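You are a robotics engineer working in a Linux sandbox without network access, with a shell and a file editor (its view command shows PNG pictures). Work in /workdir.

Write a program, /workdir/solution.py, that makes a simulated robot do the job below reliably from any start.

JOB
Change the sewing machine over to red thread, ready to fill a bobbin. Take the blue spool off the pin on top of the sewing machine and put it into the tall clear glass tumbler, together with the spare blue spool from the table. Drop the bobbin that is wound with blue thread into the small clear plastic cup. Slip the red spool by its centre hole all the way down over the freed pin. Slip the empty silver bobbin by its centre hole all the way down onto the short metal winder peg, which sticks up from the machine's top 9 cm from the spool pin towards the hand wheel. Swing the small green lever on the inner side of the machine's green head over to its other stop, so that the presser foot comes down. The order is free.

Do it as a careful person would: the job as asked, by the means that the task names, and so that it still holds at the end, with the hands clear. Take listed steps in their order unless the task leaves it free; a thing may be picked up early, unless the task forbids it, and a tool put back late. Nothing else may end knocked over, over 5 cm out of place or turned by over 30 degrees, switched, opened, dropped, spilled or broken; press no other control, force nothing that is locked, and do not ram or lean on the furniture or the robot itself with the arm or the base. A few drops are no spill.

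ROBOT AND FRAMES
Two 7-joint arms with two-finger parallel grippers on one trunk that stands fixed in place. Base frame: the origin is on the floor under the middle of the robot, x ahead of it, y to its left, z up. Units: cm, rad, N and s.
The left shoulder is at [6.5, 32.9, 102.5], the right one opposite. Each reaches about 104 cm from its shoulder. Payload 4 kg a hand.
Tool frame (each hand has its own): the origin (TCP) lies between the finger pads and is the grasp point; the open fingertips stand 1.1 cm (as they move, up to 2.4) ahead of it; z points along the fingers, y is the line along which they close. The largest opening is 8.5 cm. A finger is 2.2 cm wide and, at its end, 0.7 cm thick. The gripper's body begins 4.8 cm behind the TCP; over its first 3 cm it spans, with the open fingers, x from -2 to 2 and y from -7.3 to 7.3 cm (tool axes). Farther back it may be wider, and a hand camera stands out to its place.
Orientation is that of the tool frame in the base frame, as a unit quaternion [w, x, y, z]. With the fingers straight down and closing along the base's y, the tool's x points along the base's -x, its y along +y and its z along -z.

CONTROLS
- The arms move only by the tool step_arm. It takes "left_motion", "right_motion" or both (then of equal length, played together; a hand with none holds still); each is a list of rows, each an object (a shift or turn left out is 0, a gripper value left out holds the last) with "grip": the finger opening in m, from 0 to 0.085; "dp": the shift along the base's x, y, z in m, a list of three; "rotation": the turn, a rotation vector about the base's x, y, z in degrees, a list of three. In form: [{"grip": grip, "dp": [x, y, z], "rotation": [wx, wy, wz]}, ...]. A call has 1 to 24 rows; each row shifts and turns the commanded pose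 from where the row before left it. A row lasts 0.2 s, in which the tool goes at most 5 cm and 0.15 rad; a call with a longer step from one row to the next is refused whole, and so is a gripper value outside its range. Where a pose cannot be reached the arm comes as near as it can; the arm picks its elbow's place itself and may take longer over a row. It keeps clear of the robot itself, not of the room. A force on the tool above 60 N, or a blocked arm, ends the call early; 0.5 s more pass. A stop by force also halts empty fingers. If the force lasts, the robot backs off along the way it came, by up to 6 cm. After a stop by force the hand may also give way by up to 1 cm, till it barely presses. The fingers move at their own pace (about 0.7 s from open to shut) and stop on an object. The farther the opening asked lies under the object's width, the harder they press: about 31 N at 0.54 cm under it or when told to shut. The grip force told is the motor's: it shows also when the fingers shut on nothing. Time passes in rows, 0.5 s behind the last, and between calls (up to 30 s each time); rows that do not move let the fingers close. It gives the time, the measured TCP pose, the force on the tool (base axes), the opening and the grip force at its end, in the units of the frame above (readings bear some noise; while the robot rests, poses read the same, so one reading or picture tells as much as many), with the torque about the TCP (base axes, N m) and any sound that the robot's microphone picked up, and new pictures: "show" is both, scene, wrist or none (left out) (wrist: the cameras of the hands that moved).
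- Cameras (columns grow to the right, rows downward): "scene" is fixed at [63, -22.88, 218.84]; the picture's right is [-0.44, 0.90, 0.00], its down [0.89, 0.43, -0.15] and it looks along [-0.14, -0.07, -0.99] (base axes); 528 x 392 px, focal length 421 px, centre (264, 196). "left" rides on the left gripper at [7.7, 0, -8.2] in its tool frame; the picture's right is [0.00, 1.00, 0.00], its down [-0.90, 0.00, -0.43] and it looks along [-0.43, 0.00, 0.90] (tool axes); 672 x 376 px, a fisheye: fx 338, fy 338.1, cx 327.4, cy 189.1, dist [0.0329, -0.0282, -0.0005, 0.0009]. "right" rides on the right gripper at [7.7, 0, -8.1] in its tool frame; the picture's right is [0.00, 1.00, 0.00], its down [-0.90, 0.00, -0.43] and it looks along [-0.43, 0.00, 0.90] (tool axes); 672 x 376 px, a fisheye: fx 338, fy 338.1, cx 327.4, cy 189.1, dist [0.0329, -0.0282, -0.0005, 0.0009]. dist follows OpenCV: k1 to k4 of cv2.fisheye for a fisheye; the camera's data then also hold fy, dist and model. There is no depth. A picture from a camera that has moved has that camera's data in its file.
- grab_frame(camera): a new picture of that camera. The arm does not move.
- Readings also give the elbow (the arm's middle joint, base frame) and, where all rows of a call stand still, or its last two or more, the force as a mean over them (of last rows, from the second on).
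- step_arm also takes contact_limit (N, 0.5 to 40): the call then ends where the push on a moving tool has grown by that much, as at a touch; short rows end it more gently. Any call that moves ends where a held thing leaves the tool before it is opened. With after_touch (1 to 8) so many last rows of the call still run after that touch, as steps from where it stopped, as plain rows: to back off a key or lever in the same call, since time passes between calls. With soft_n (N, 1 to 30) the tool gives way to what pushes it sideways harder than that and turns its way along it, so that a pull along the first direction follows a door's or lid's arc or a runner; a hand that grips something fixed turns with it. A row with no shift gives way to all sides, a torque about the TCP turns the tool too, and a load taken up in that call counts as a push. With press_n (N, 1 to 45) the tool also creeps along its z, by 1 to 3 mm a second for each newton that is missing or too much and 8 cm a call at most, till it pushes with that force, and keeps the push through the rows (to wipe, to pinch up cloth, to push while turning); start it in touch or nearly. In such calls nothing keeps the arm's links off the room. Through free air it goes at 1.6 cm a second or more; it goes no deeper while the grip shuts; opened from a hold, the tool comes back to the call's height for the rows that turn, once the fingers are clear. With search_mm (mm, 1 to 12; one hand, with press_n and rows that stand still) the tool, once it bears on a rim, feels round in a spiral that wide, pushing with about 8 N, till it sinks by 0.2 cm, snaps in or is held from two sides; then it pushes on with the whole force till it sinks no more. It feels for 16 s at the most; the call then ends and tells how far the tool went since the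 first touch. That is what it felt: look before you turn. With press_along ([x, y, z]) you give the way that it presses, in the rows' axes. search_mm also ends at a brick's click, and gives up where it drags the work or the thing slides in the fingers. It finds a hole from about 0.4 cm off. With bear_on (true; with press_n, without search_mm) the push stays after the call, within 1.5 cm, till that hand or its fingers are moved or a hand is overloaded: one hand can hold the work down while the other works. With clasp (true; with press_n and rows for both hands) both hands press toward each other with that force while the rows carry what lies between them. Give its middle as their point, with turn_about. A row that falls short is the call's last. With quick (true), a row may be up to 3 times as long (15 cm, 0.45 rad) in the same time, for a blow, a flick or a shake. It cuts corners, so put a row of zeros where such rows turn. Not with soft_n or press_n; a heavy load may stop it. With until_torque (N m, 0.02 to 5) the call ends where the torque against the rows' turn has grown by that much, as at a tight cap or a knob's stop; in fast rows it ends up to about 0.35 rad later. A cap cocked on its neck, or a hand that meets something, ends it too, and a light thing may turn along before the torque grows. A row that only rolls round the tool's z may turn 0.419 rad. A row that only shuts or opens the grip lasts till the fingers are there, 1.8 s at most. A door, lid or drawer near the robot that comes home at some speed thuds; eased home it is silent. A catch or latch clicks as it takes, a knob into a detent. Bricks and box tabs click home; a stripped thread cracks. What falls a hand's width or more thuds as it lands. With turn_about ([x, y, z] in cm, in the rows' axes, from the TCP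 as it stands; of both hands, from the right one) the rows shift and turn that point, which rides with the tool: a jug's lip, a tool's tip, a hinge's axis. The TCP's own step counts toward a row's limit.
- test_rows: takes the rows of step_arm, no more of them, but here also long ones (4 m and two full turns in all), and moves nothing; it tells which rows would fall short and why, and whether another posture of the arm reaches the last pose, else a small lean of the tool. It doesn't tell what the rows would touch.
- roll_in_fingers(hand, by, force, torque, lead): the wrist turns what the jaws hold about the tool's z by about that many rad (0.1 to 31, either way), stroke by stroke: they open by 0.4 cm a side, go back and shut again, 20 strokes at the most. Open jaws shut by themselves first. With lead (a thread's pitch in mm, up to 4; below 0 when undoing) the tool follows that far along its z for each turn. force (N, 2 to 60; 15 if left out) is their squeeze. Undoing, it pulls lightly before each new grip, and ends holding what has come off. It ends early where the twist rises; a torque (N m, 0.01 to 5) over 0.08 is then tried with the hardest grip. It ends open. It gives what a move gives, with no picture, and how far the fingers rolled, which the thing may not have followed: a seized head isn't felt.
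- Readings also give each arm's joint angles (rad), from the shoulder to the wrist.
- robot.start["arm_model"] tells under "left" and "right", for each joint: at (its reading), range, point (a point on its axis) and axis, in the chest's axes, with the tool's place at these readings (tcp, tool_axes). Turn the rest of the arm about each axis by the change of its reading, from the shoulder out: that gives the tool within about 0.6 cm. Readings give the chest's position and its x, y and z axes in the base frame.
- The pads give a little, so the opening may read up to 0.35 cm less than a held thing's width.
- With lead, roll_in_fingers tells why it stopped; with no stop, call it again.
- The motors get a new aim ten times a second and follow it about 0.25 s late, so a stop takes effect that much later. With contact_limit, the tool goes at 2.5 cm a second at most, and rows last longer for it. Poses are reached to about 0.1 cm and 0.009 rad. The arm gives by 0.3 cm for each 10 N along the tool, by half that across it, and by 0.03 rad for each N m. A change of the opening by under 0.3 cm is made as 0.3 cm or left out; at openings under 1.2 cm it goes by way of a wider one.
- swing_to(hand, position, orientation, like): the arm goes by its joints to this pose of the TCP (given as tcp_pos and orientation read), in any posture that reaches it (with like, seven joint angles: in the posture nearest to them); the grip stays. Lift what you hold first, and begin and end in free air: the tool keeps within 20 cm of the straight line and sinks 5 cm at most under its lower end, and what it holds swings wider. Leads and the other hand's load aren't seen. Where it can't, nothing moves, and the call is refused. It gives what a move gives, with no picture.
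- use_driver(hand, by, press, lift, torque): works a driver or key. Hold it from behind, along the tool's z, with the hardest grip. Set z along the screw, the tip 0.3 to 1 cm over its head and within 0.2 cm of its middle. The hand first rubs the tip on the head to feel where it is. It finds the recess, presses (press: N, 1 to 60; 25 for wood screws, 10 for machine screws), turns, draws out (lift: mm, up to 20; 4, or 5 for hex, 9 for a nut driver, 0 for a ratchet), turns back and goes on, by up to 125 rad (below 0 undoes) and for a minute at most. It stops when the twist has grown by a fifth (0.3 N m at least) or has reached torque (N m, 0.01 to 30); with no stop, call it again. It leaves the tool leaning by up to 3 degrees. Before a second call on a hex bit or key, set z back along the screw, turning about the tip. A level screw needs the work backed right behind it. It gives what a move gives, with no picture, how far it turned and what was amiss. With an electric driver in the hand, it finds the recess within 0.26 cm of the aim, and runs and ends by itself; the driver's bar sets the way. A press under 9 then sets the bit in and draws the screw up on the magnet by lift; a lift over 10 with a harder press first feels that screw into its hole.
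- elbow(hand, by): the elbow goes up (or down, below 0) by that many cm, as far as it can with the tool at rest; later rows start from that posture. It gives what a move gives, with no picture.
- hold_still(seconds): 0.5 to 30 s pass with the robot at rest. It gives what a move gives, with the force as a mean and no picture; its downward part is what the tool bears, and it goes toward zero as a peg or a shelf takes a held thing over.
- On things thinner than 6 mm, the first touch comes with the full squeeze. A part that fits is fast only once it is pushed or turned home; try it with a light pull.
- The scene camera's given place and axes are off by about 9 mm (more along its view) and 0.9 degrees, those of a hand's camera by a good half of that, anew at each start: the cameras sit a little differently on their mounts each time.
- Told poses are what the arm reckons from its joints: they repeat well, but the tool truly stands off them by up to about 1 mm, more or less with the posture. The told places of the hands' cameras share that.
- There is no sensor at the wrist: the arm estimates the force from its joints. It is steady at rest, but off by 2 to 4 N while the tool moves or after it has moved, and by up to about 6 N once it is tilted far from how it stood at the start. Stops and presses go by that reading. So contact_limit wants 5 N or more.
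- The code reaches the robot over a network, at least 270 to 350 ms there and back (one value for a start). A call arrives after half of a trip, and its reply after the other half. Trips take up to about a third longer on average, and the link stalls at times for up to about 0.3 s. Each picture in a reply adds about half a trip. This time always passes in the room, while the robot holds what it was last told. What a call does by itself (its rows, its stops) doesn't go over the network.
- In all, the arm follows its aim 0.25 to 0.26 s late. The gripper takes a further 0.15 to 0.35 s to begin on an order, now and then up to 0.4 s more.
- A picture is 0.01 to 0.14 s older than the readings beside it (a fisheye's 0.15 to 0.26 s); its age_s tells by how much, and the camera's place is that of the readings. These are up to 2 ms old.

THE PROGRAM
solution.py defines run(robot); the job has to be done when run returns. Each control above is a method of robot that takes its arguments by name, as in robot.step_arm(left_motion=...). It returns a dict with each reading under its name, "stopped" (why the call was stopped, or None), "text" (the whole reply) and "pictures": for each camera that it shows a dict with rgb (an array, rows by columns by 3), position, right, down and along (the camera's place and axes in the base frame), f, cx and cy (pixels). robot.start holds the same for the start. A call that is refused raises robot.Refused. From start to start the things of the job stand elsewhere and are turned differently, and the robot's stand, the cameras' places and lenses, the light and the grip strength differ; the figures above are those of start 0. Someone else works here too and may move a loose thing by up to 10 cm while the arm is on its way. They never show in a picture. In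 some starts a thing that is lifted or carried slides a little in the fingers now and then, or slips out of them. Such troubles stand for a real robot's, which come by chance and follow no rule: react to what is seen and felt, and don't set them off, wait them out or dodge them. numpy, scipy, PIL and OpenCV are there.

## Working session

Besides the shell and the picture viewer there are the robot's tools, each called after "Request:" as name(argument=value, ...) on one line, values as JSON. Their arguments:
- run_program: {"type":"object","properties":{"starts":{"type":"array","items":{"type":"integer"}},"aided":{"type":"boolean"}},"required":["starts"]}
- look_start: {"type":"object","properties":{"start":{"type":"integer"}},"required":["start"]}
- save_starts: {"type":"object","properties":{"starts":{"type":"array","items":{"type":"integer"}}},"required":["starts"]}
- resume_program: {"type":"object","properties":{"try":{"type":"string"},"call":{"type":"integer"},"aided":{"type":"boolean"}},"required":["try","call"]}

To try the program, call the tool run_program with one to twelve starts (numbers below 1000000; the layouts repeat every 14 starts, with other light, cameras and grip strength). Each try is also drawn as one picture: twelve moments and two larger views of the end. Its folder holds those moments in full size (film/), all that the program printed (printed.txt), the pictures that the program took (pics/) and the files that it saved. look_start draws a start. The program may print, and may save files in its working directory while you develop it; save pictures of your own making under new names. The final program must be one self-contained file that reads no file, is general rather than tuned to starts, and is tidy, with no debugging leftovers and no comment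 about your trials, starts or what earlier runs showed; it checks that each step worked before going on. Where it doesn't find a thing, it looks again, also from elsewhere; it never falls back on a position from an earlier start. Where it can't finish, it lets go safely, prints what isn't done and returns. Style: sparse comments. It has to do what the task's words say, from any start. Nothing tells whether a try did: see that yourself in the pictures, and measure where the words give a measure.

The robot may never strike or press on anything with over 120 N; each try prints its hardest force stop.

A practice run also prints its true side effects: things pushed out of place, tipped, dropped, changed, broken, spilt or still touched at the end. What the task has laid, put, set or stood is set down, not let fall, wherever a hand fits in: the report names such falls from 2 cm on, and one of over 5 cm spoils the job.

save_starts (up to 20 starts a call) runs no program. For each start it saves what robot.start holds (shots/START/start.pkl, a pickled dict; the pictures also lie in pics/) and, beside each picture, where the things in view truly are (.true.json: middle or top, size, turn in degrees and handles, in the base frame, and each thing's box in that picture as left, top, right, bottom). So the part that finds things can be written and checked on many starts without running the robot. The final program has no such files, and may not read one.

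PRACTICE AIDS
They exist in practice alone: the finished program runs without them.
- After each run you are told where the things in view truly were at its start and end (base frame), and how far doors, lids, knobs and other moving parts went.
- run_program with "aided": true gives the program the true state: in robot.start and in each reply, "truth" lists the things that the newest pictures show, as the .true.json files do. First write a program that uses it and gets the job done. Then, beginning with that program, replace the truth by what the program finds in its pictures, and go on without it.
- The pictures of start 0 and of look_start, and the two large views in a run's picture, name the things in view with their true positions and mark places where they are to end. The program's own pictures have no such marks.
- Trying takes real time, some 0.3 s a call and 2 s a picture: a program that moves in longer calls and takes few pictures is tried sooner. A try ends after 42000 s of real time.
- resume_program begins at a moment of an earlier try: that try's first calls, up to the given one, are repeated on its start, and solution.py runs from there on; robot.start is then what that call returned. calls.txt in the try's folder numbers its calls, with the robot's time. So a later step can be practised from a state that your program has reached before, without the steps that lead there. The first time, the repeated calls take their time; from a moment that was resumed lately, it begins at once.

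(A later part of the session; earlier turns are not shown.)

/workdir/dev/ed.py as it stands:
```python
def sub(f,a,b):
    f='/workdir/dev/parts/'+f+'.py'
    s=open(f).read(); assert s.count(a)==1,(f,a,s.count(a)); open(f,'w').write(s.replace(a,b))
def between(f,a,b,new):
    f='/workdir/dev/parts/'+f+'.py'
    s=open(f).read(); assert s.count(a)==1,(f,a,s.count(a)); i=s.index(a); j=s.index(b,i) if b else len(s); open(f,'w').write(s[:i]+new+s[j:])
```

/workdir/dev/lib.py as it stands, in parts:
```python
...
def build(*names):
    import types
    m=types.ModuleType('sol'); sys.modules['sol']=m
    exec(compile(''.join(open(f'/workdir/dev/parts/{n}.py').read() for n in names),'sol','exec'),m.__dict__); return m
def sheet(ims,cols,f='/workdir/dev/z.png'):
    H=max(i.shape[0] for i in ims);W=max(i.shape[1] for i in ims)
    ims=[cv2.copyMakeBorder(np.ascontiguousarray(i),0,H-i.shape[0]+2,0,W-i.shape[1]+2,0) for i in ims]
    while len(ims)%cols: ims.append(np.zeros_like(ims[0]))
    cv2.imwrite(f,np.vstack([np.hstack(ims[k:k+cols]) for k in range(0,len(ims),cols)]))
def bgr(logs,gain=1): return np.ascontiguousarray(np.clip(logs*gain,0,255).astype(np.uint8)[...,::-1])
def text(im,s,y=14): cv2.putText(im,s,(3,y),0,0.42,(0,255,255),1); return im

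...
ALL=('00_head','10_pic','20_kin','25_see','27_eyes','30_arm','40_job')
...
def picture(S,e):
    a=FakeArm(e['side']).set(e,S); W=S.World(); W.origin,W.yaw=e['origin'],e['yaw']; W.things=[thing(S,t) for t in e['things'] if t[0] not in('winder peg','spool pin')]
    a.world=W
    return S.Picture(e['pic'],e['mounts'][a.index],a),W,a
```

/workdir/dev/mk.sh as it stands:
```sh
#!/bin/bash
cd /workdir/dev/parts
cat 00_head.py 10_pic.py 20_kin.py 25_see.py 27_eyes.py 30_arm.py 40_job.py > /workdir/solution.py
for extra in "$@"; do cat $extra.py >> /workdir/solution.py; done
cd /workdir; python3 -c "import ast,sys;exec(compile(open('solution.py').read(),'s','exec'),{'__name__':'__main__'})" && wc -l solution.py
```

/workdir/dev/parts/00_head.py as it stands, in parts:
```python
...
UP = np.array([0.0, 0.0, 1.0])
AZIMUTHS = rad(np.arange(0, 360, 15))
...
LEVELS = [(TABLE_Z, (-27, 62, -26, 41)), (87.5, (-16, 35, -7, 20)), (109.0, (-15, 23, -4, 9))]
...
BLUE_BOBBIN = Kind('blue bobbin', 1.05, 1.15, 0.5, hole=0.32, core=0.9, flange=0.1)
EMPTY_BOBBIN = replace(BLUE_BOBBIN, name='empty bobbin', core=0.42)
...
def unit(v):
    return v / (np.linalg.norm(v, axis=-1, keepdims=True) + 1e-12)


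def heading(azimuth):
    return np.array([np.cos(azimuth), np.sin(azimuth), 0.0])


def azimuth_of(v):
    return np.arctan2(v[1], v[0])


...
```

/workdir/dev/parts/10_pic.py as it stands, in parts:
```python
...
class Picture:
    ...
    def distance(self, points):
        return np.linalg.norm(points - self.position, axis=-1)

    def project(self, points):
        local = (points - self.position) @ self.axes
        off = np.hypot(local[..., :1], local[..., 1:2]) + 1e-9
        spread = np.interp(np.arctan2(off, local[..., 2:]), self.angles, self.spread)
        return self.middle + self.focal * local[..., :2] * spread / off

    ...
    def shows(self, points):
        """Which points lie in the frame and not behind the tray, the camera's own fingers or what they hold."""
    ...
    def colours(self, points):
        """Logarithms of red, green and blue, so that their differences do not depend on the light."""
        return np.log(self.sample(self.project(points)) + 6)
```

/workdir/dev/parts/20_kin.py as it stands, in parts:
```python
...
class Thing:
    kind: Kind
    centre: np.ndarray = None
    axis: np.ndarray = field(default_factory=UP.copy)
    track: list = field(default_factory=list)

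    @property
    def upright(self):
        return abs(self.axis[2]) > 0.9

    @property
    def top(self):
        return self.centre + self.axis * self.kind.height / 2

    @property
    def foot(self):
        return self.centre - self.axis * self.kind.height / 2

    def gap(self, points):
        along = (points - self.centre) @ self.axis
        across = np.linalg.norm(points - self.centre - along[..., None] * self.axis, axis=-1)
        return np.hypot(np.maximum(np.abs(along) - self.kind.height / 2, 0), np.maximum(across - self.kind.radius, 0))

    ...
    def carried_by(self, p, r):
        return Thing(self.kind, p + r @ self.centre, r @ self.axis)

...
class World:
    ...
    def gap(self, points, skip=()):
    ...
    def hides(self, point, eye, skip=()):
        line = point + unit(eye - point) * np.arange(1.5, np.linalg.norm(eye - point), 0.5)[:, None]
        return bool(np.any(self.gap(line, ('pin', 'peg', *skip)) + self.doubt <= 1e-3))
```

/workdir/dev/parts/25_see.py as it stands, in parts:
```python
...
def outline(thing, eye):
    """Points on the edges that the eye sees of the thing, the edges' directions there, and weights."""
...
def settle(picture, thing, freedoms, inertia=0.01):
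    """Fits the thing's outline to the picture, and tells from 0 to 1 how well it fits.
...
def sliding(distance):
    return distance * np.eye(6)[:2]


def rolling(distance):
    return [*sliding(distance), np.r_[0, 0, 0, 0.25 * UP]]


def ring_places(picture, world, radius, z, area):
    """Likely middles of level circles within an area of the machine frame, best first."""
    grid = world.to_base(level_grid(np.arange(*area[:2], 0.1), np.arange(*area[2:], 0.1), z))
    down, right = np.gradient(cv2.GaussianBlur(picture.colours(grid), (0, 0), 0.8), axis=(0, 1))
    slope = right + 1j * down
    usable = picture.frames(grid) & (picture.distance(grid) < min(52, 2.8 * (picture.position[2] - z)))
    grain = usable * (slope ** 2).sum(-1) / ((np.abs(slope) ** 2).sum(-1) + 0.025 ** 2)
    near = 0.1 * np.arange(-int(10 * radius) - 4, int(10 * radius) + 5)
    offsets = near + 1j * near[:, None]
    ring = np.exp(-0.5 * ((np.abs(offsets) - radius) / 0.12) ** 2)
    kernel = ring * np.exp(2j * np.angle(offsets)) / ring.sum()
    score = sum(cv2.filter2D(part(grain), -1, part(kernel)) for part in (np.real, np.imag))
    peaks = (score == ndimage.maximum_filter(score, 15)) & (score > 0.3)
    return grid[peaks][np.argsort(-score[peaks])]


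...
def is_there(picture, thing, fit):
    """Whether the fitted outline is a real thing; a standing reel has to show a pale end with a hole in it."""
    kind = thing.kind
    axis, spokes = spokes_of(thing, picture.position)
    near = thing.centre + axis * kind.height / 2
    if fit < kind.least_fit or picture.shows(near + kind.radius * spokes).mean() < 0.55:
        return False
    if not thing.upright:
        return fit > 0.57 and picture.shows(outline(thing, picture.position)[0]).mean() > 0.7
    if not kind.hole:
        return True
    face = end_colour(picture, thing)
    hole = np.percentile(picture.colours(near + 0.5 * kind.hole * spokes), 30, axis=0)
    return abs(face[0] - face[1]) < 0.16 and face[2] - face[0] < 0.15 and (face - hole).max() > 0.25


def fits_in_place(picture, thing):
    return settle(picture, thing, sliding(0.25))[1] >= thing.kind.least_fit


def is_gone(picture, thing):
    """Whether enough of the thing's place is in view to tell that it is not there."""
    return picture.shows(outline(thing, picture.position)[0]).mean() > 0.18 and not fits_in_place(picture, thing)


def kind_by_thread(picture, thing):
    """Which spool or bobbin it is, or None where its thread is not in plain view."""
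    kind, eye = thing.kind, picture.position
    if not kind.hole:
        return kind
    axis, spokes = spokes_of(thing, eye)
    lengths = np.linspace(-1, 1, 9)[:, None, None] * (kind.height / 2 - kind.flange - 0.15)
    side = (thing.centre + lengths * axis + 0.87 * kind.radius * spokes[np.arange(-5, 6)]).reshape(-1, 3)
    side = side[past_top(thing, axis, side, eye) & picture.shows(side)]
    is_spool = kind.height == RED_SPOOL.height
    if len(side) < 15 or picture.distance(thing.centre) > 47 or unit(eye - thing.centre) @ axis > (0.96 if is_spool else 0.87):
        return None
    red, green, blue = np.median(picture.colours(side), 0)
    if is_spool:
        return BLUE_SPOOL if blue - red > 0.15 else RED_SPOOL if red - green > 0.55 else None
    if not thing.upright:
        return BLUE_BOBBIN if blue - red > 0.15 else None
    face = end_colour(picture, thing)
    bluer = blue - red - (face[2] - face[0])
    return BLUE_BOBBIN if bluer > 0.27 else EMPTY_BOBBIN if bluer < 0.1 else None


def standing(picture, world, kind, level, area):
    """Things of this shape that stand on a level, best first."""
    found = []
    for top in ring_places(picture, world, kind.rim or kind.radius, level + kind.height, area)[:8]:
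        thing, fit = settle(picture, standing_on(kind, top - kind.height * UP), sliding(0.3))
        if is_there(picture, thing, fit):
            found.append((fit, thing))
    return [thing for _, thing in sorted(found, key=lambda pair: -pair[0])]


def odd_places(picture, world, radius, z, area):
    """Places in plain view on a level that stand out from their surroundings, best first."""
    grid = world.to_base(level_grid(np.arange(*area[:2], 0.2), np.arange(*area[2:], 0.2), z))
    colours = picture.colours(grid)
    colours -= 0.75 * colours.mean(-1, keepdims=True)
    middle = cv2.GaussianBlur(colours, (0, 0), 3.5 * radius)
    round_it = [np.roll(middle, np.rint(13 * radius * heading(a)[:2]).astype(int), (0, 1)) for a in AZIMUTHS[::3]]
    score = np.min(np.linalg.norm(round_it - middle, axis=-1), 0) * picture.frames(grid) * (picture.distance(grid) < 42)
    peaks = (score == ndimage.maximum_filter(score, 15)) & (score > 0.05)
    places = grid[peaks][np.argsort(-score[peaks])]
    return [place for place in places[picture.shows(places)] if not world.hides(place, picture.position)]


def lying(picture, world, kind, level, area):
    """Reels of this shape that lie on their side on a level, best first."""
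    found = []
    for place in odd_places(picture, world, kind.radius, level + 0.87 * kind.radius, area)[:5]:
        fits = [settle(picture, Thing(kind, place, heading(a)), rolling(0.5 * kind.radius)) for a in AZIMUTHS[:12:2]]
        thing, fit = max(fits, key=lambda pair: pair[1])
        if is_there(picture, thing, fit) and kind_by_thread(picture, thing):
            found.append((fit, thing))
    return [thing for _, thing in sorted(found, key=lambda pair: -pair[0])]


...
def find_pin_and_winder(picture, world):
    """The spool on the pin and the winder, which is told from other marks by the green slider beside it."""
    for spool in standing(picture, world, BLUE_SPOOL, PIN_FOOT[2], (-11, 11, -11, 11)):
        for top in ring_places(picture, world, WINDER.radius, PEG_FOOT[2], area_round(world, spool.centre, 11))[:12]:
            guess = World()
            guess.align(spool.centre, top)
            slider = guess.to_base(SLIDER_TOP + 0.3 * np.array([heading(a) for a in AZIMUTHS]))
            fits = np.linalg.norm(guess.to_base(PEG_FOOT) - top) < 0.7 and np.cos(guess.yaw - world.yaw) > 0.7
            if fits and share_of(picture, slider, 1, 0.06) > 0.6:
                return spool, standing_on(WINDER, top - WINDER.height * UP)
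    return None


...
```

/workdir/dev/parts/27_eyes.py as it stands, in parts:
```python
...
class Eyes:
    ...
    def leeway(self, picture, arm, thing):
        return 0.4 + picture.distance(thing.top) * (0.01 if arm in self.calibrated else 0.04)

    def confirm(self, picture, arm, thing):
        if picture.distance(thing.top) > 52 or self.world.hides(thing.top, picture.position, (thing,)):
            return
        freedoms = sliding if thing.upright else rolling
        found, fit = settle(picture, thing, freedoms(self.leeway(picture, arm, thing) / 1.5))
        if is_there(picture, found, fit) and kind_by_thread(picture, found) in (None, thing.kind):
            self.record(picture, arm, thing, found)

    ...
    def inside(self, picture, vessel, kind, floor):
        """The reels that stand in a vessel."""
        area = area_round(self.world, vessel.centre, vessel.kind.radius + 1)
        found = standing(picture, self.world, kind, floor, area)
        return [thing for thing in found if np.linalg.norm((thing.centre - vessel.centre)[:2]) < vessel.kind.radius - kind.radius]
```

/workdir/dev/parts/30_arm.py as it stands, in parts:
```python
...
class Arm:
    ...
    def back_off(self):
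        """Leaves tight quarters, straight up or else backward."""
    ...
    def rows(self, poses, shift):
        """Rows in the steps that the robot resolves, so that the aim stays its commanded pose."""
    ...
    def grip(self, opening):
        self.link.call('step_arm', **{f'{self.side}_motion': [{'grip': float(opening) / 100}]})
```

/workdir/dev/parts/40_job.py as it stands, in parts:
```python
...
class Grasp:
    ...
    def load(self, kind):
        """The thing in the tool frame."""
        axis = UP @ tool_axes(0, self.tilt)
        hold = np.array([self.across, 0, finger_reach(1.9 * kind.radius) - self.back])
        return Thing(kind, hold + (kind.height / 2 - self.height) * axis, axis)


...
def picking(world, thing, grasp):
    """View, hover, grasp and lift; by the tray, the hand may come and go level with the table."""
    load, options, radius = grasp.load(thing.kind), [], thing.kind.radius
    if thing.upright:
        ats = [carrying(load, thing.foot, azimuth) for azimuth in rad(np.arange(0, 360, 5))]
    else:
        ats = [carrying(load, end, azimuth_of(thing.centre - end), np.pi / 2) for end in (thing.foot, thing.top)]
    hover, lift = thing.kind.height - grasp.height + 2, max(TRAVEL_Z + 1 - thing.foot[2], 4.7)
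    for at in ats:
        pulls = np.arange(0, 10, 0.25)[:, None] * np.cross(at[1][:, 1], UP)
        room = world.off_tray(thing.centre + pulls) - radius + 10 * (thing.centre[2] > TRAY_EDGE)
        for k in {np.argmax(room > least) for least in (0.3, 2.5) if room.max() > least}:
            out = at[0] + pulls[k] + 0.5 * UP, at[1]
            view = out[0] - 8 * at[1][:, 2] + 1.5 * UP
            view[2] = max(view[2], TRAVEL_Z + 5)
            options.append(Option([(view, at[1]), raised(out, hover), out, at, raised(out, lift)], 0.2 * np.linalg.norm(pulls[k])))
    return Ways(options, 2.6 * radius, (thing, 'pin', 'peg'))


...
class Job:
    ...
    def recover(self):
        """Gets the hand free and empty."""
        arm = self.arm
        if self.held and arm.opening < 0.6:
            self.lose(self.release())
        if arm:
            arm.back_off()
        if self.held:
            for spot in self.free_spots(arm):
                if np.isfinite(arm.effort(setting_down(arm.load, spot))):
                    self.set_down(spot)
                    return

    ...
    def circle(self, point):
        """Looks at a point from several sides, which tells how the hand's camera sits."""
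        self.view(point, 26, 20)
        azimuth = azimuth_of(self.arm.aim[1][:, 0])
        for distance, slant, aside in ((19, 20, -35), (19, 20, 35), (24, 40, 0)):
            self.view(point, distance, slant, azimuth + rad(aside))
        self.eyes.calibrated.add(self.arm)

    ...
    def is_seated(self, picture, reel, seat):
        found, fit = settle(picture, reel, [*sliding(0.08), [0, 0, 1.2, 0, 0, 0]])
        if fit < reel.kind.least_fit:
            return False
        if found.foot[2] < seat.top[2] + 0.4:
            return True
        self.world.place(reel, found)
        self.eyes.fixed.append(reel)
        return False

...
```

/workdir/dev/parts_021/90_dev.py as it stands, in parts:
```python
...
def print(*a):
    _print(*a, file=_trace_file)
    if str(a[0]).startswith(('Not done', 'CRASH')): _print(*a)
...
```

View /workdir/dev/z.png

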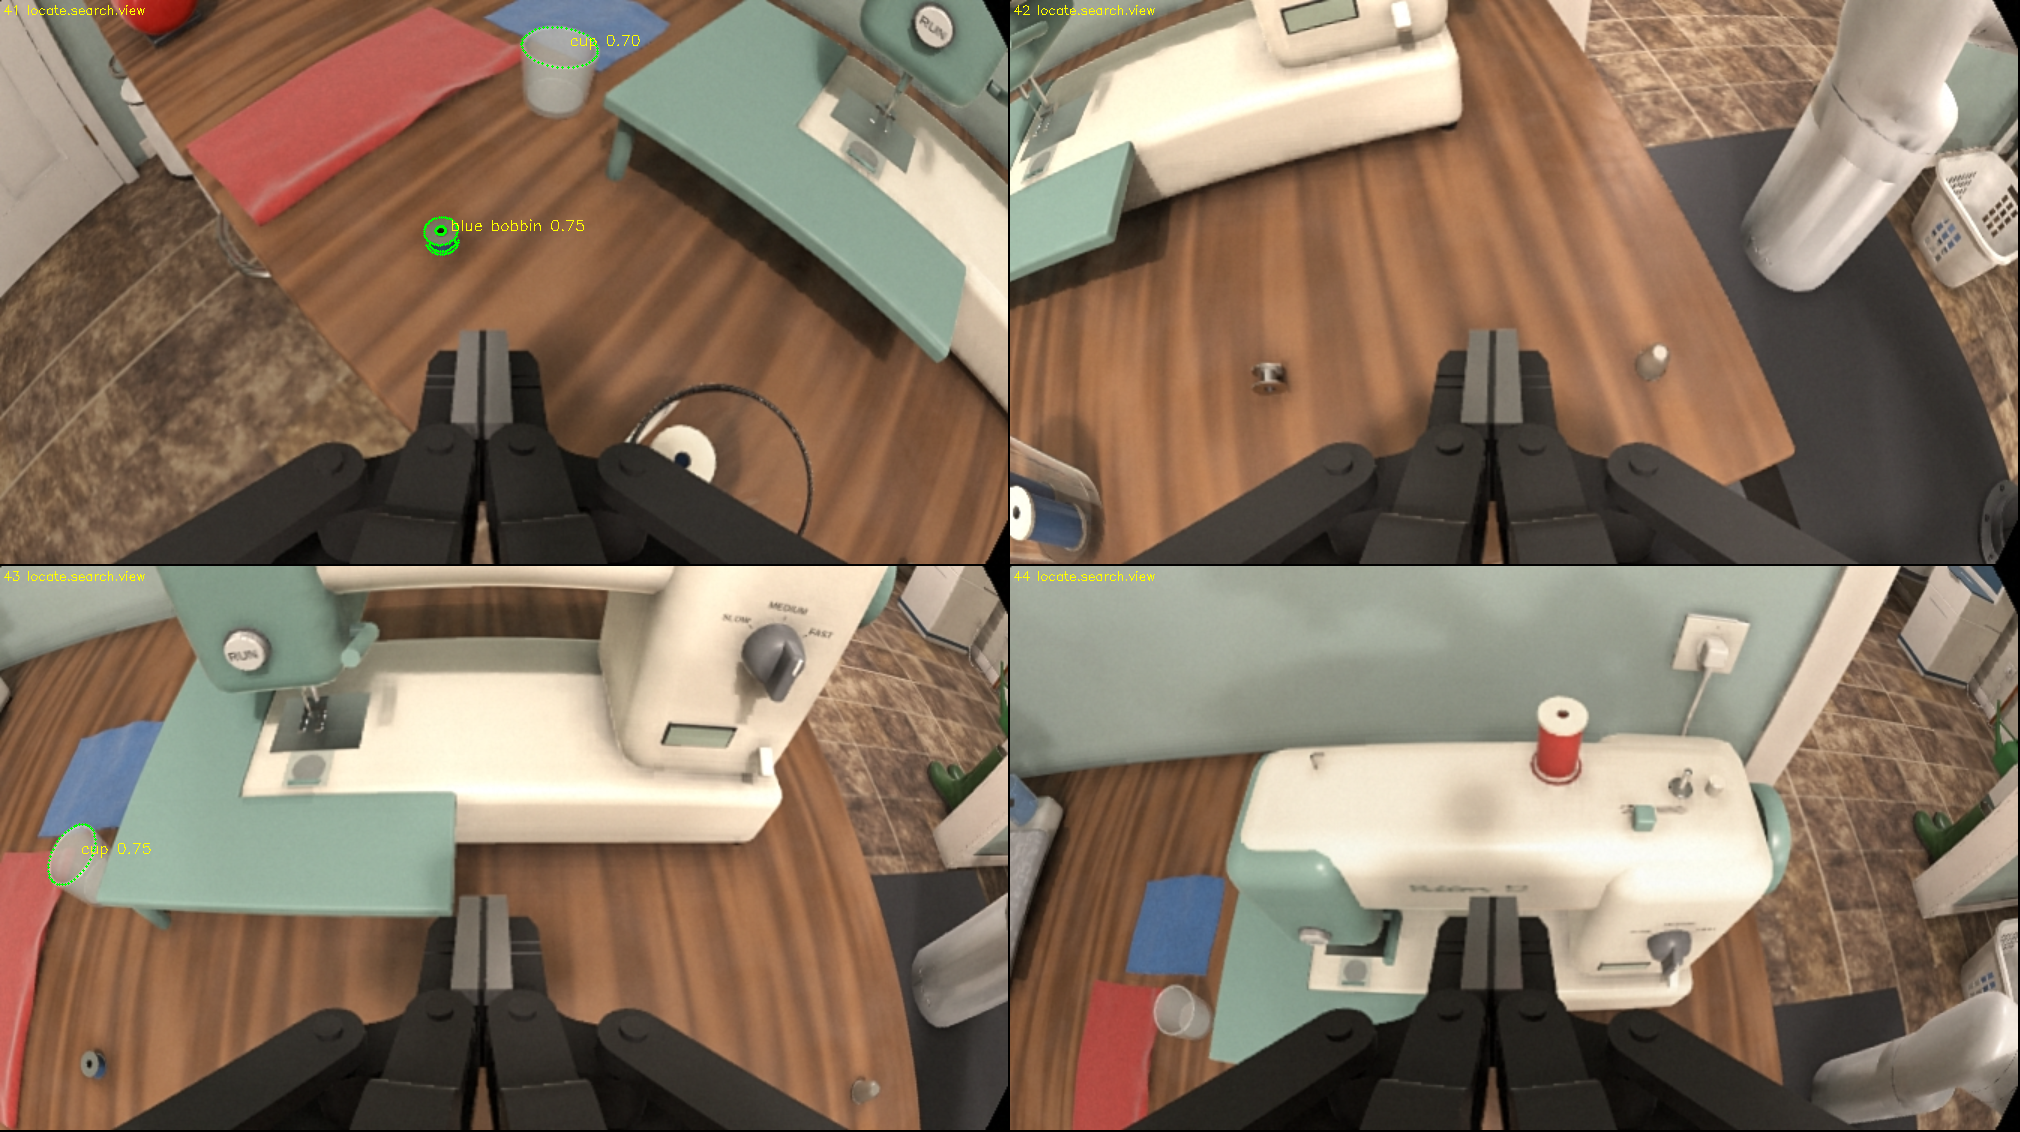

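```bash
cd /workdir/dev; cat > d11.py <<'EOF'
from lib import *
S=build(*ALL); tiles=[]
L=pickle.load(open('/workdir/runs/025_start32/log.pkl','rb'))['log']
c=np.array([46.5,-29.4,80.95])
print([t for t in L[42]['truth'] if t['name']=='bobbin'])
for k,e in enumerate(L):
    if k<38 or e['side']=='scene': continue
    e['pic']['rgb']=cv2.imdecode(e['pic']['png'],1); P,W,a=picture(S,e); del e['pic']['rgb']
    if not P.shows(c[None])[0] or P.distance(c)>45 or W.hides(c,P.position): continue
    pl=S.odd_places(P,W,1.05,80.9,S.LEVELS[0][1]); rank=[i for i,p in enumerate(pl) if np.linalg.norm(p-c)<1.2]
    fits=[S.settle(P,S.Thing(S.EMPTY_BOBBIN,pl[rank[0]] if rank else c,S.heading(a)),S.rolling(0.52)) for a in S.AZIMUTHS[:12:2]]
    th,fit=max(fits,key=lambda p:p[1])
    u,v=P.project(c).astype(int); Z=4
    im=cv2.resize(cv2.copyMakeBorder(bgr(P.rgb),40,40,40,40,0)[v+15:v+65,u+15:u+65],None,fx=Z,fy=Z,interpolation=cv2.INTER_CUBIC)
    im2=im.copy(); pts,_,w=S.outline(th,P.position)
    for p in P.project(pts[w>0]): cv2.circle(im2,tuple(((p-[u-25,v-25]+.5)*Z).astype(int)),1,(0,255,0),-1)
    tiles+=[text(im,f"{k} d{P.distance(c):.0f} r{rank}"),text(im2,f"{fit:.2f} az{np.degrees(S.azimuth_of(th.axis))%180:.0f} {(th.centre-c)[:2].round(1)}")]
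print(len(tiles)); sheet(tiles[:60],10)
EOF
python3 d11.py
```

```text
[{'name': 'bobbin', 'centre': [83.9, -26.7, 80.6], 'size': [2.1, 1.8, 1.2], 'yaw': -144.0, 'tilt': 0, 'foot_top_z': [80.0, 81.1]}, {'name': 'bobbin', 'centre': [46.5, -29.4, 80.9], 'size': [2.1, 1.8, 1.2], 'yaw': 178.0, 'tilt': 90, 'foot_top_z': [79.5, 82.3]}]
60
```

View /workdir/dev/z.png

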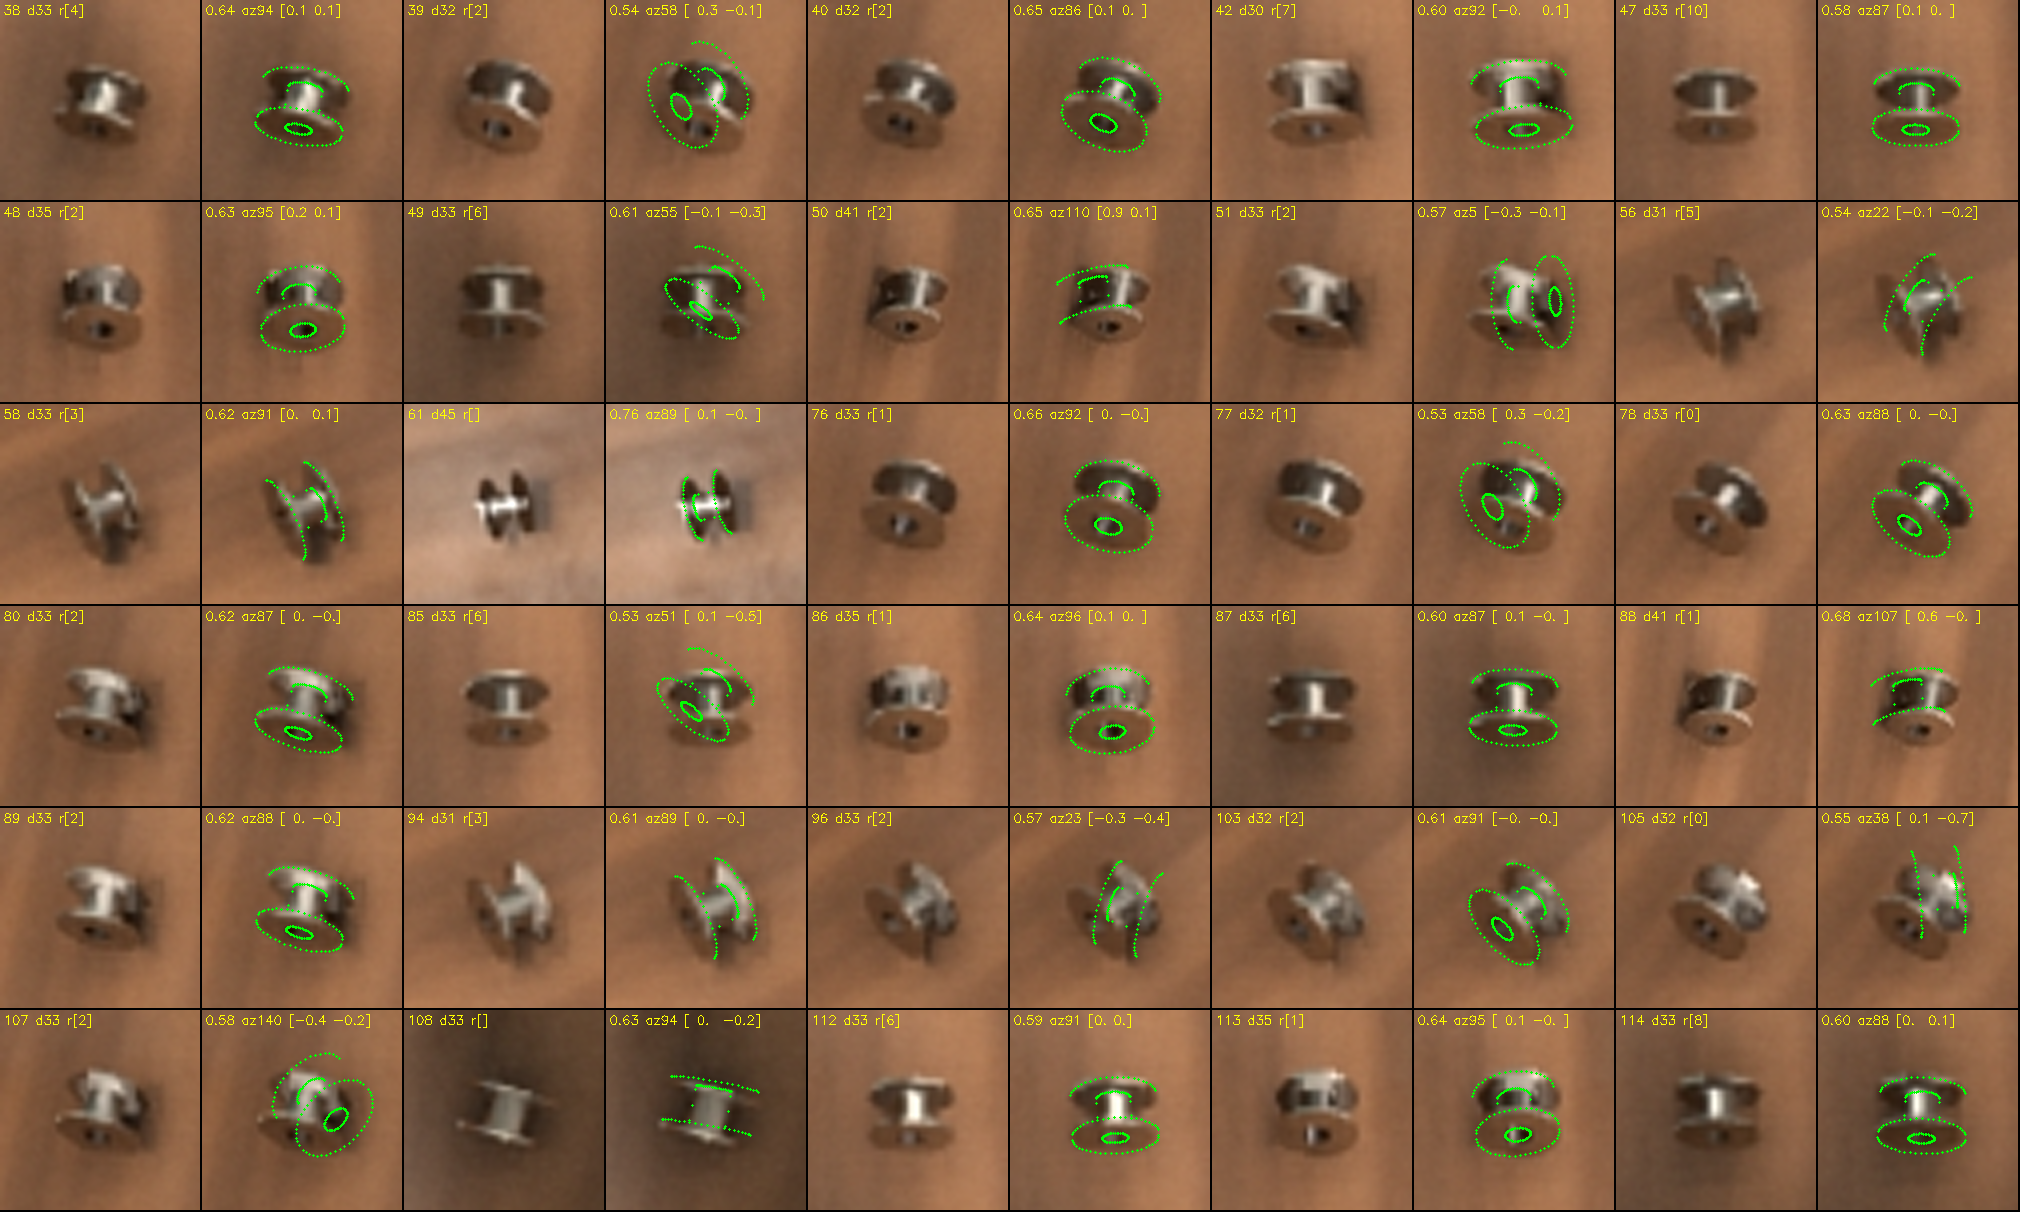

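```bash
cd /workdir/dev; cat > d12.py <<'EOF'
from lib import *
S=build(*ALL); rows=[]
c=np.array([46.5,-29.4,80.95])
for f,ks in (('025_start32',range(38,115,2)),('025_start34',range(70,130,3)),('021_start24',range(30,80,3)),('025_start29',range(8,66,4))):
  L=pickle.load(open(f'/workdir/runs/{f}/log.pkl','rb'))['log']
  for k in ks:
    if k>=len(L): break
    e=L[k]
    if e['side']=='scene': continue
    e['pic']['rgb']=cv2.imdecode(e['pic']['png'],1); P,W,a=picture(S,e); del e['pic']['rgb']
    for level,area in S.LEVELS[:2]:
      for rank,pl in enumerate(S.odd_places(P,W,1.05,level+0.9,area)[:10]):
        ring=pl+np.array([2.3*S.heading(x) for x in S.AZIMUTHS]); col=P.colours(ring); col-=0.75*col.mean(-1,keepdims=True)
        rough=np.percentile(np.linalg.norm(col-np.median(col,0),axis=1),90)
        if rough>0.25: continue
        fits=[S.settle(P,S.Thing(S.EMPTY_BOBBIN,pl,S.heading(a)),S.rolling(0.52)) for a in S.AZIMUTHS[:12:2]]
        th,fit=max(fits,key=lambda p:p[1])
        if not S.is_there(P,th,fit): continue
        core=np.median(P.colours(th.centre+0.25*np.array([S.heading(x) for x in S.AZIMUTHS])),0)
        u,v=P.project(pl).astype(int)
        im=cv2.resize(cv2.copyMakeBorder(bgr(P.rgb),40,40,40,40,0)[v+10:v+70,u+10:u+70],None,fx=2,fy=2)
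        good=f=='025_start32' and np.linalg.norm(pl-c)<1.3
        text(im,f"{'*' if good else ''}{fit:.2f} r{rank} {rough:.2f}"); text(im,f"{core[2]-core[0]:.2f} {core[1]-core[0]:.2f} L{level:.0f}",116)
        rows.append((rough,im))
  del L
rows.sort(key=lambda r:r[0]); print(len(rows)); sheet([r[1] for r in rows[:128]],16)
EOF
time python3 d12.py
```

```text
30
real	0m47.610s
user	0m45.861s
sys	0m1.177s
```

View /workdir/dev/z.png

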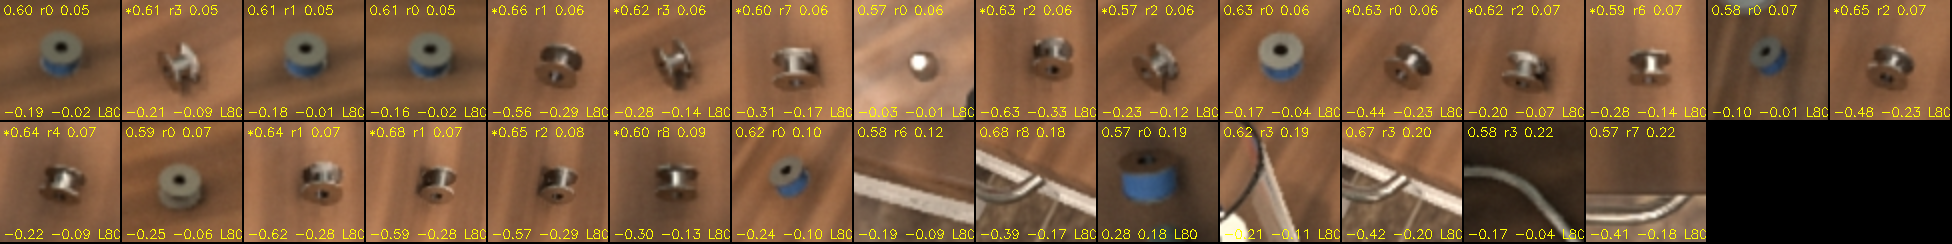

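```bash
cd /workdir/dev; cat > e8.py <<'EOF'
from ed import *
sub('20_kin',"""    @property
    def top(self):""","""    @property
    def least_fit(self):
        return self.kind.least_fit + 0.08 * (not self.upright)

    @property
    def top(self):""")
sub('25_see',"""    if fit < kind.least_fit or picture""","""    if fit < thing.least_fit or picture""")
sub('25_see',"return fit > 0.57 and picture.shows(outline","return picture.shows(outline")
sub('25_see',"[1] >= thing.kind.least_fit","[1] >= thing.least_fit")
sub('25_see',"""    if not thing.upright:
        return BLUE_BOBBIN if blue - red > 0.15 else None
""","""    if not thing.upright:
        return BLUE_BOBBIN if blue - red > 0.15 else EMPTY_BOBBIN if blue - red < -0.15 and is_alone(picture, thing) else None
""")
sub('25_see',"""def kind_by_thread(""","""def tints(picture, points):
    \"\"\"Colours in which shadows count little.\"\"\"
    colours = picture.colours(points)
    return colours - 0.75 * colours.mean(-1, keepdims=True)


def is_alone(picture, thing):
    \"\"\"Whether the ground all round the thing is of one colour.\"\"\"
    ring = thing.centre + 2.2 * thing.kind.radius * np.array([heading(a) for a in AZIMUTHS])
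    ground = tints(picture, ring[picture.shows(ring)]) if picture.shows(ring).mean() > 0.6 else None
    return ground is not None and np.percentile(np.linalg.norm(ground - np.median(ground, 0), axis=1), 90) < 0.11


def kind_by_thread(""")
sub('25_see',"""    colours = picture.colours(grid)
    colours -= 0.75 * colours.mean(-1, keepdims=True)
    middle = cv2.GaussianBlur(colours, (0, 0), 3.5 * radius)""","""    middle = cv2.GaussianBlur(tints(picture, grid), (0, 0), 3.5 * radius)""")
between('25_see','def rolling(distance):','def ring_places','''def settle_lying(picture, kind, place):
    """Fits a reel that lies on its side near a place, whichever way it points."""
    freedoms = [*sliding(0.5 * kind.radius), np.r_[0, 0, 0, 0.25 * UP]]
    return max((settle(picture, Thing(kind, place, heading(a)), freedoms) for a in AZIMUTHS[:12]), key=lambda pair: pair[1])


''')
sub('25_see',"""area)[:5]:
        fits = [settle(picture, Thing(kind, place, heading(a)), rolling(0.5 * kind.radius)) for a in AZIMUTHS[:12:2]]
        thing, fit = max(fits, key=lambda pair: pair[1])
        if is_there(picture, thing, fit) and kind_by_thread(picture, thing):""","""area)[:7]:
        thing, fit = settle_lying(picture, kind, place)
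        if is_there(picture, thing, fit) and kind_by_thread(picture, thing):""")
sub('27_eyes',"""        freedoms = sliding if thing.upright else rolling
        found, fit = settle(picture, thing, freedoms(self.leeway(picture, arm, thing) / 1.5))
""","""        if thing.upright:
            found, fit = settle(picture, thing, sliding(self.leeway(picture, arm, thing) / 1.5))
        else:
            found, fit = settle_lying(picture, thing.kind, thing.centre)
""")
sub('40_job',"if fit < reel.kind.least_fit:","if fit < reel.least_fit:")
sub('40_job',"""        if arm:
            arm.back_off()
        if self.held:""","""        if arm:
            arm.back_off()
            if not self.held:
                arm.grip(7)
        if self.held:""")
EOF
python3 e8.py; sed -n '/def is_alone/,/^def kind_by/p' parts/25_see.py
cat > d13.py <<'EOF'
from lib import *
S=build(*ALL); rows=[]
c=np.array([46.5,-29.4,80.95])
for f,ks in (('025_start32',range(38,115)),('025_start34',range(70,130,2)),('025_start29',range(8,66,3))):
  L=pickle.load(open(f'/workdir/runs/{f}/log.pkl','rb'))['log']
  for k in ks:
    e=L[k]
    if e['side']=='scene': continue
    e['pic']['rgb']=cv2.imdecode(e['pic']['png'],1); P,W,a=picture(S,e); del e['pic']['rgb']
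    W.things=[t for t in W.things if t.kind.name!='empty bobbin' or f=='025_start29']
    for level,area in S.LEVELS:
      for finder in (S.standing,S.lying):
       for th in finder(P,W,S.EMPTY_BOBBIN,level,area):
        if S.kind_by_thread(P,th)!=S.EMPTY_BOBBIN: continue
        through = th.top + [[0], [2]] * S.unit(th.top - P.position)
        if W.hides(th.top,P.position) or any(t.gap(through).min()<0.5 for t in W.things): continue
        u,v=P.project(th.centre).astype(int)
        im=cv2.resize(cv2.copyMakeBorder(bgr(P.rgb),40,40,40,40,0)[v+10:v+70,u+10:u+70],None,fx=2,fy=2)
        text(im,f"{f[-2:]} {k} {finder.__name__[0]} {S.settle(P,th,S.sliding(0.05))[1]:.2f}"); text(im,f"az{np.degrees(S.azimuth_of(th.axis))%180:.0f} L{level:.0f}",116)
        rows.append(im)
  del L
print(len(rows)); sheet(rows[:128],14)
EOF
time python3 d13.py
```

```text
def is_alone(picture, thing):
    """Whether the ground all round the thing is of one colour."""
    ring = thing.centre + 2.2 * thing.kind.radius * np.array([heading(a) for a in AZIMUTHS])
    ground = tints(picture, ring[picture.shows(ring)]) if picture.shows(ring).mean() > 0.6 else None
    return ground is not None and np.percentile(np.linalg.norm(ground - np.median(ground, 0), axis=1), 90) < 0.11


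def kind_by_thread(picture, thing):
20
real	5m13.870s
user	5m4.755s
sys	0m5.710s
```

View /workdir/dev/z.png

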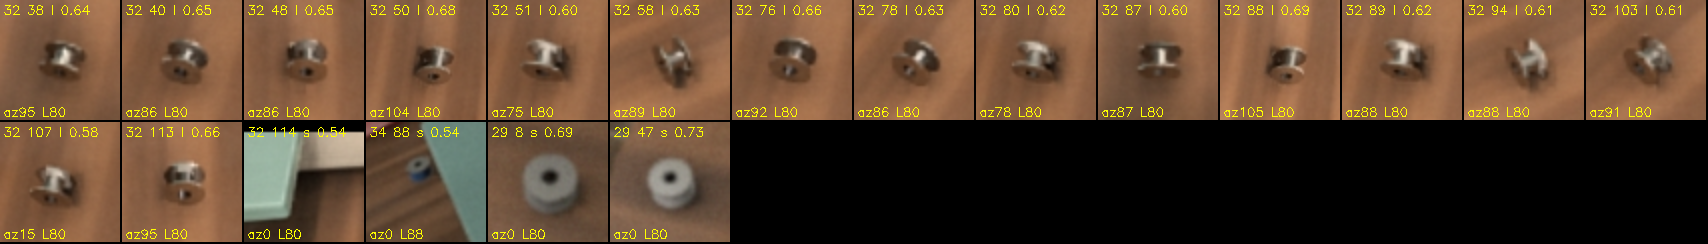

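```bash
cd /workdir/dev; cat > d14.py <<'EOF'
from lib import *
S=build(*ALL); R={}
for f in sorted(glob.glob('/workdir/runs/018_start*/log.pkl')+glob.glob('/workdir/runs/02[2-5]_start*/log.pkl')+glob.glob('/workdir/runs/017_start*/log.pkl')):
    L=pickle.load(open(f,'rb'))['log']
    for k,e in enumerate(L[:75]):
        if not e['truth'] or e['side']=='scene' or k<6: continue
        e['pic']['rgb']=cv2.imdecode(e['pic']['png'],1); P,W,a=picture(S,e); del e['pic']['rgb']
        for t in e['truth']:
            kind={'bobbin':S.BLUE_BOBBIN,'thread spool':S.RED_SPOOL,'tumbler':S.TUMBLER,'dosing cup':S.CUP}.get(t['name'])
            if not kind or t['tilt']%180>3: continue
            c=np.array(t['centre']); th=S.Thing(kind,c)
            if a.load and np.linalg.norm(a.load.carried_by(*a.pose).centre-c)<1.5: continue
            if P.distance(th.top)>min(47,2.8*(P.position[2]-th.top[2])): continue
            near=[u for u in W.things if np.linalg.norm((u.centre-c)[:2])<3.5]
            if W.hides(th.top,P.position,near): continue
            f2,fit=S.settle(P,th,S.sliding(0.4))
            if not S.is_there(P,f2,1): continue
            R.setdefault((t['name'],round(c[2])),[]).append(fit)
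    del L
for k,v in sorted(R.items()): print(k,len(v),np.percentile(v,[0,2,5,10,50]))
EOF
time python3 d14.py
```

```text
('bobbin', 81) 594 [0.39 0.58 0.66 0.69 0.75]
('bobbin', 110) 22 [0.53 0.53 0.54 0.56 0.63]
('dosing cup', 83) 274 [0.15 0.51 0.58 0.67 0.78]
('dosing cup', 90) 4 [0.46 0.46 0.47 0.47 0.52]
('dosing cup', 97) 1 [0.64 0.64 0.64 0.64 0.64]
('thread spool', 82) 308 [0.6  0.73 0.74 0.76 0.81]
('thread spool', 84) 434 [0.28 0.57 0.59 0.62 0.7 ]
('thread spool', 112) 172 [0.6  0.61 0.63 0.64 0.72]
('tumbler', 85) 376 [0.08 0.48 0.53 0.58 0.74]
real	0m41.247s
user	0m40.705s
sys	0m0.324s
```

```bash
cd /workdir/dev; cat > e9.py <<'EOF'
from ed import *
sub('25_see','''def standing(picture, world, kind, level, area):
    """Things of this shape that stand on a level, best first."""''','''def standing(picture, world, kind, level, area, margin=0.08):
    """Things of this shape that stand on a level and fit with a margin to spare, best first."""''')
sub('25_see',"""        if is_there(picture, thing, fit):
            found.append""","""        if is_there(picture, thing, fit - margin):
            found.append""")
sub('25_see',"(-11, 11, -11, 11)):","(-11, 11, -11, 11), margin=0):")
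sub('27_eyes',"standing(picture, self.world, kind, floor, area)","standing(picture, self.world, kind, floor, area, margin=0)")
between('25_see',"    ground = tints(picture, ring[picture.shows(ring)]) if","def kind_by_thread","""    shown, ground = picture.shows(ring), tints(picture, ring)
    if shown.mean() < 0.6:
        return False
    return np.percentile(np.linalg.norm(ground[shown] - np.median(ground[shown], 0), axis=1), 90) < 0.11


""")
EOF
python3 e9.py; cat > d15.py <<'EOF'
from lib import *
S=build(*ALL); ims=[]
for f in sorted(sum((glob.glob(f'/workdir/runs/{g}_start*/log.pkl') for g in sys.argv[1:]),[])):
    L=pickle.load(open(f,'rb'))['log']
    for k,e in enumerate(L):
        if 'thread.verify' in e['tag']:
            e['pic']['rgb']=cv2.imdecode(e['pic']['png'],1); P,W,a=picture(S,e)
            reel=[t for t in W.things if t.centre[2]>105][-1]
            found,fit=S.settle(P,reel,[*S.sliding(0.08),[0,0,1.2,0,0,0]])
            u,v=P.project(reel.centre).astype(int); Z=4 if reel.kind.radius<1.2 else 2; h=100//Z
            im=cv2.resize(cv2.copyMakeBorder(bgr(P.rgb),60,60,60,60,0)[v+60-h:v+60+h,u+60-h:u+60+h],None,fx=Z,fy=Z,interpolation=cv2.INTER_CUBIC)
            pts,_,w=S.outline(found,P.position)
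            for p in P.project(pts[w>0])[::2]: cv2.circle(im,tuple(((p-[u-h,v-h]+.5)*Z).astype(int)),1,(0,255,0),-1)
            ims.append((Z,text(im,f"{f.split('/')[-2][-7:]} {fit:.2f} dz{found.centre[2]-reel.centre[2]:.2f}")))
    del L
sheet([i for z,i in sorted(ims,key=lambda p:p[0])],8)
EOF
python3 d15.py 02[2-9]; python3 c4.py
```

```text
0 ['r36', 'r35', 'r45', 'r45', 'r45', 'lr'] 2s
1 ['r20', 'r35', 'r45', 'r45', 'r50', 'lr'] 5s
2 ['r10', 'r28', 'r45', 'r30', 'r25', 'lr'] 4s
3 ['r10', 'r21', 'r45', 'r45', 'r10', 'r'] 4s
4 ['r10', 'r21', 'r45', 'r45', 'r35', 'lr'] 3s
5 ['r20', 'r28', 'r45', 'r45', 'shift(r15>r)', 'lr'] 5s
6 ['l20', 'l44', 'l45', 'l45', 'l25', 'lr'] 3s
7 ['l10', 'l21', 'l45', 'l45', 'l25', 'l'] 3s
8 ['r10', 'r21', 'r45', 'r30', 'r25', 'r'] 3s
9 ['r20', 'r21', 'r45', 'r30', 'r45', 'lr'] 4s
10 ['l20', 'r35', 'r45', 'r45', 'l50', 'lr'] 4s
11 ['l20', 'l44', 'l45', 'l45', 'l25', 'lr'] 3s
12 ['r20', 'r21', 'r45', 'r45', 'r25', 'lr'] 3s
13 ['l29', 'r44', 'r45', 'r45', 'l45', 'lr'] 3s
```

View /workdir/dev/z.png

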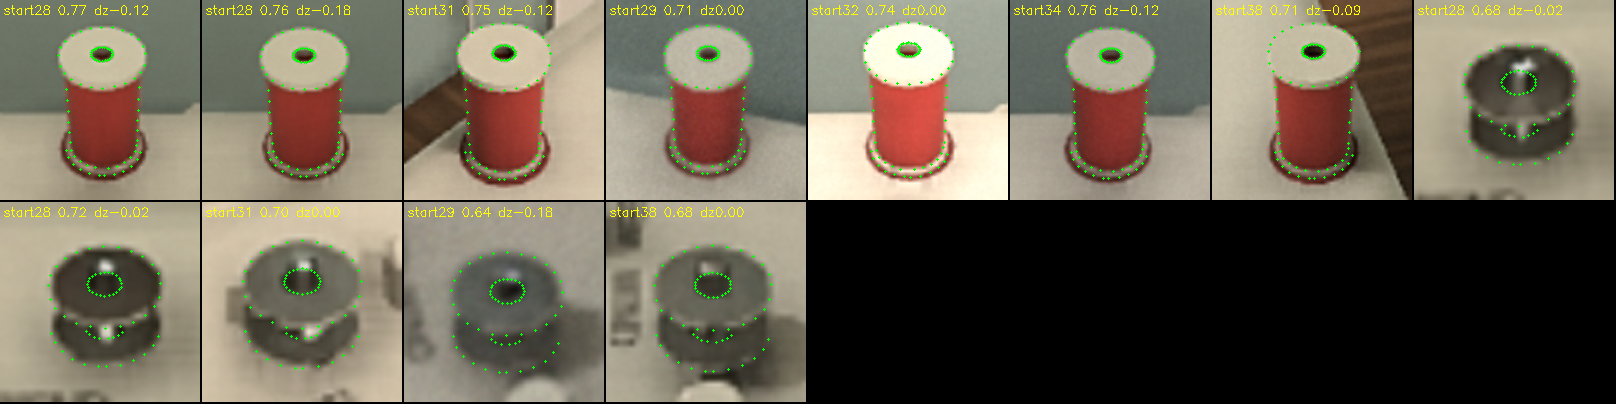

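```bash
cd /workdir/dev; ./mk.sh 90_dev
```

```text
1884 solution.py
```

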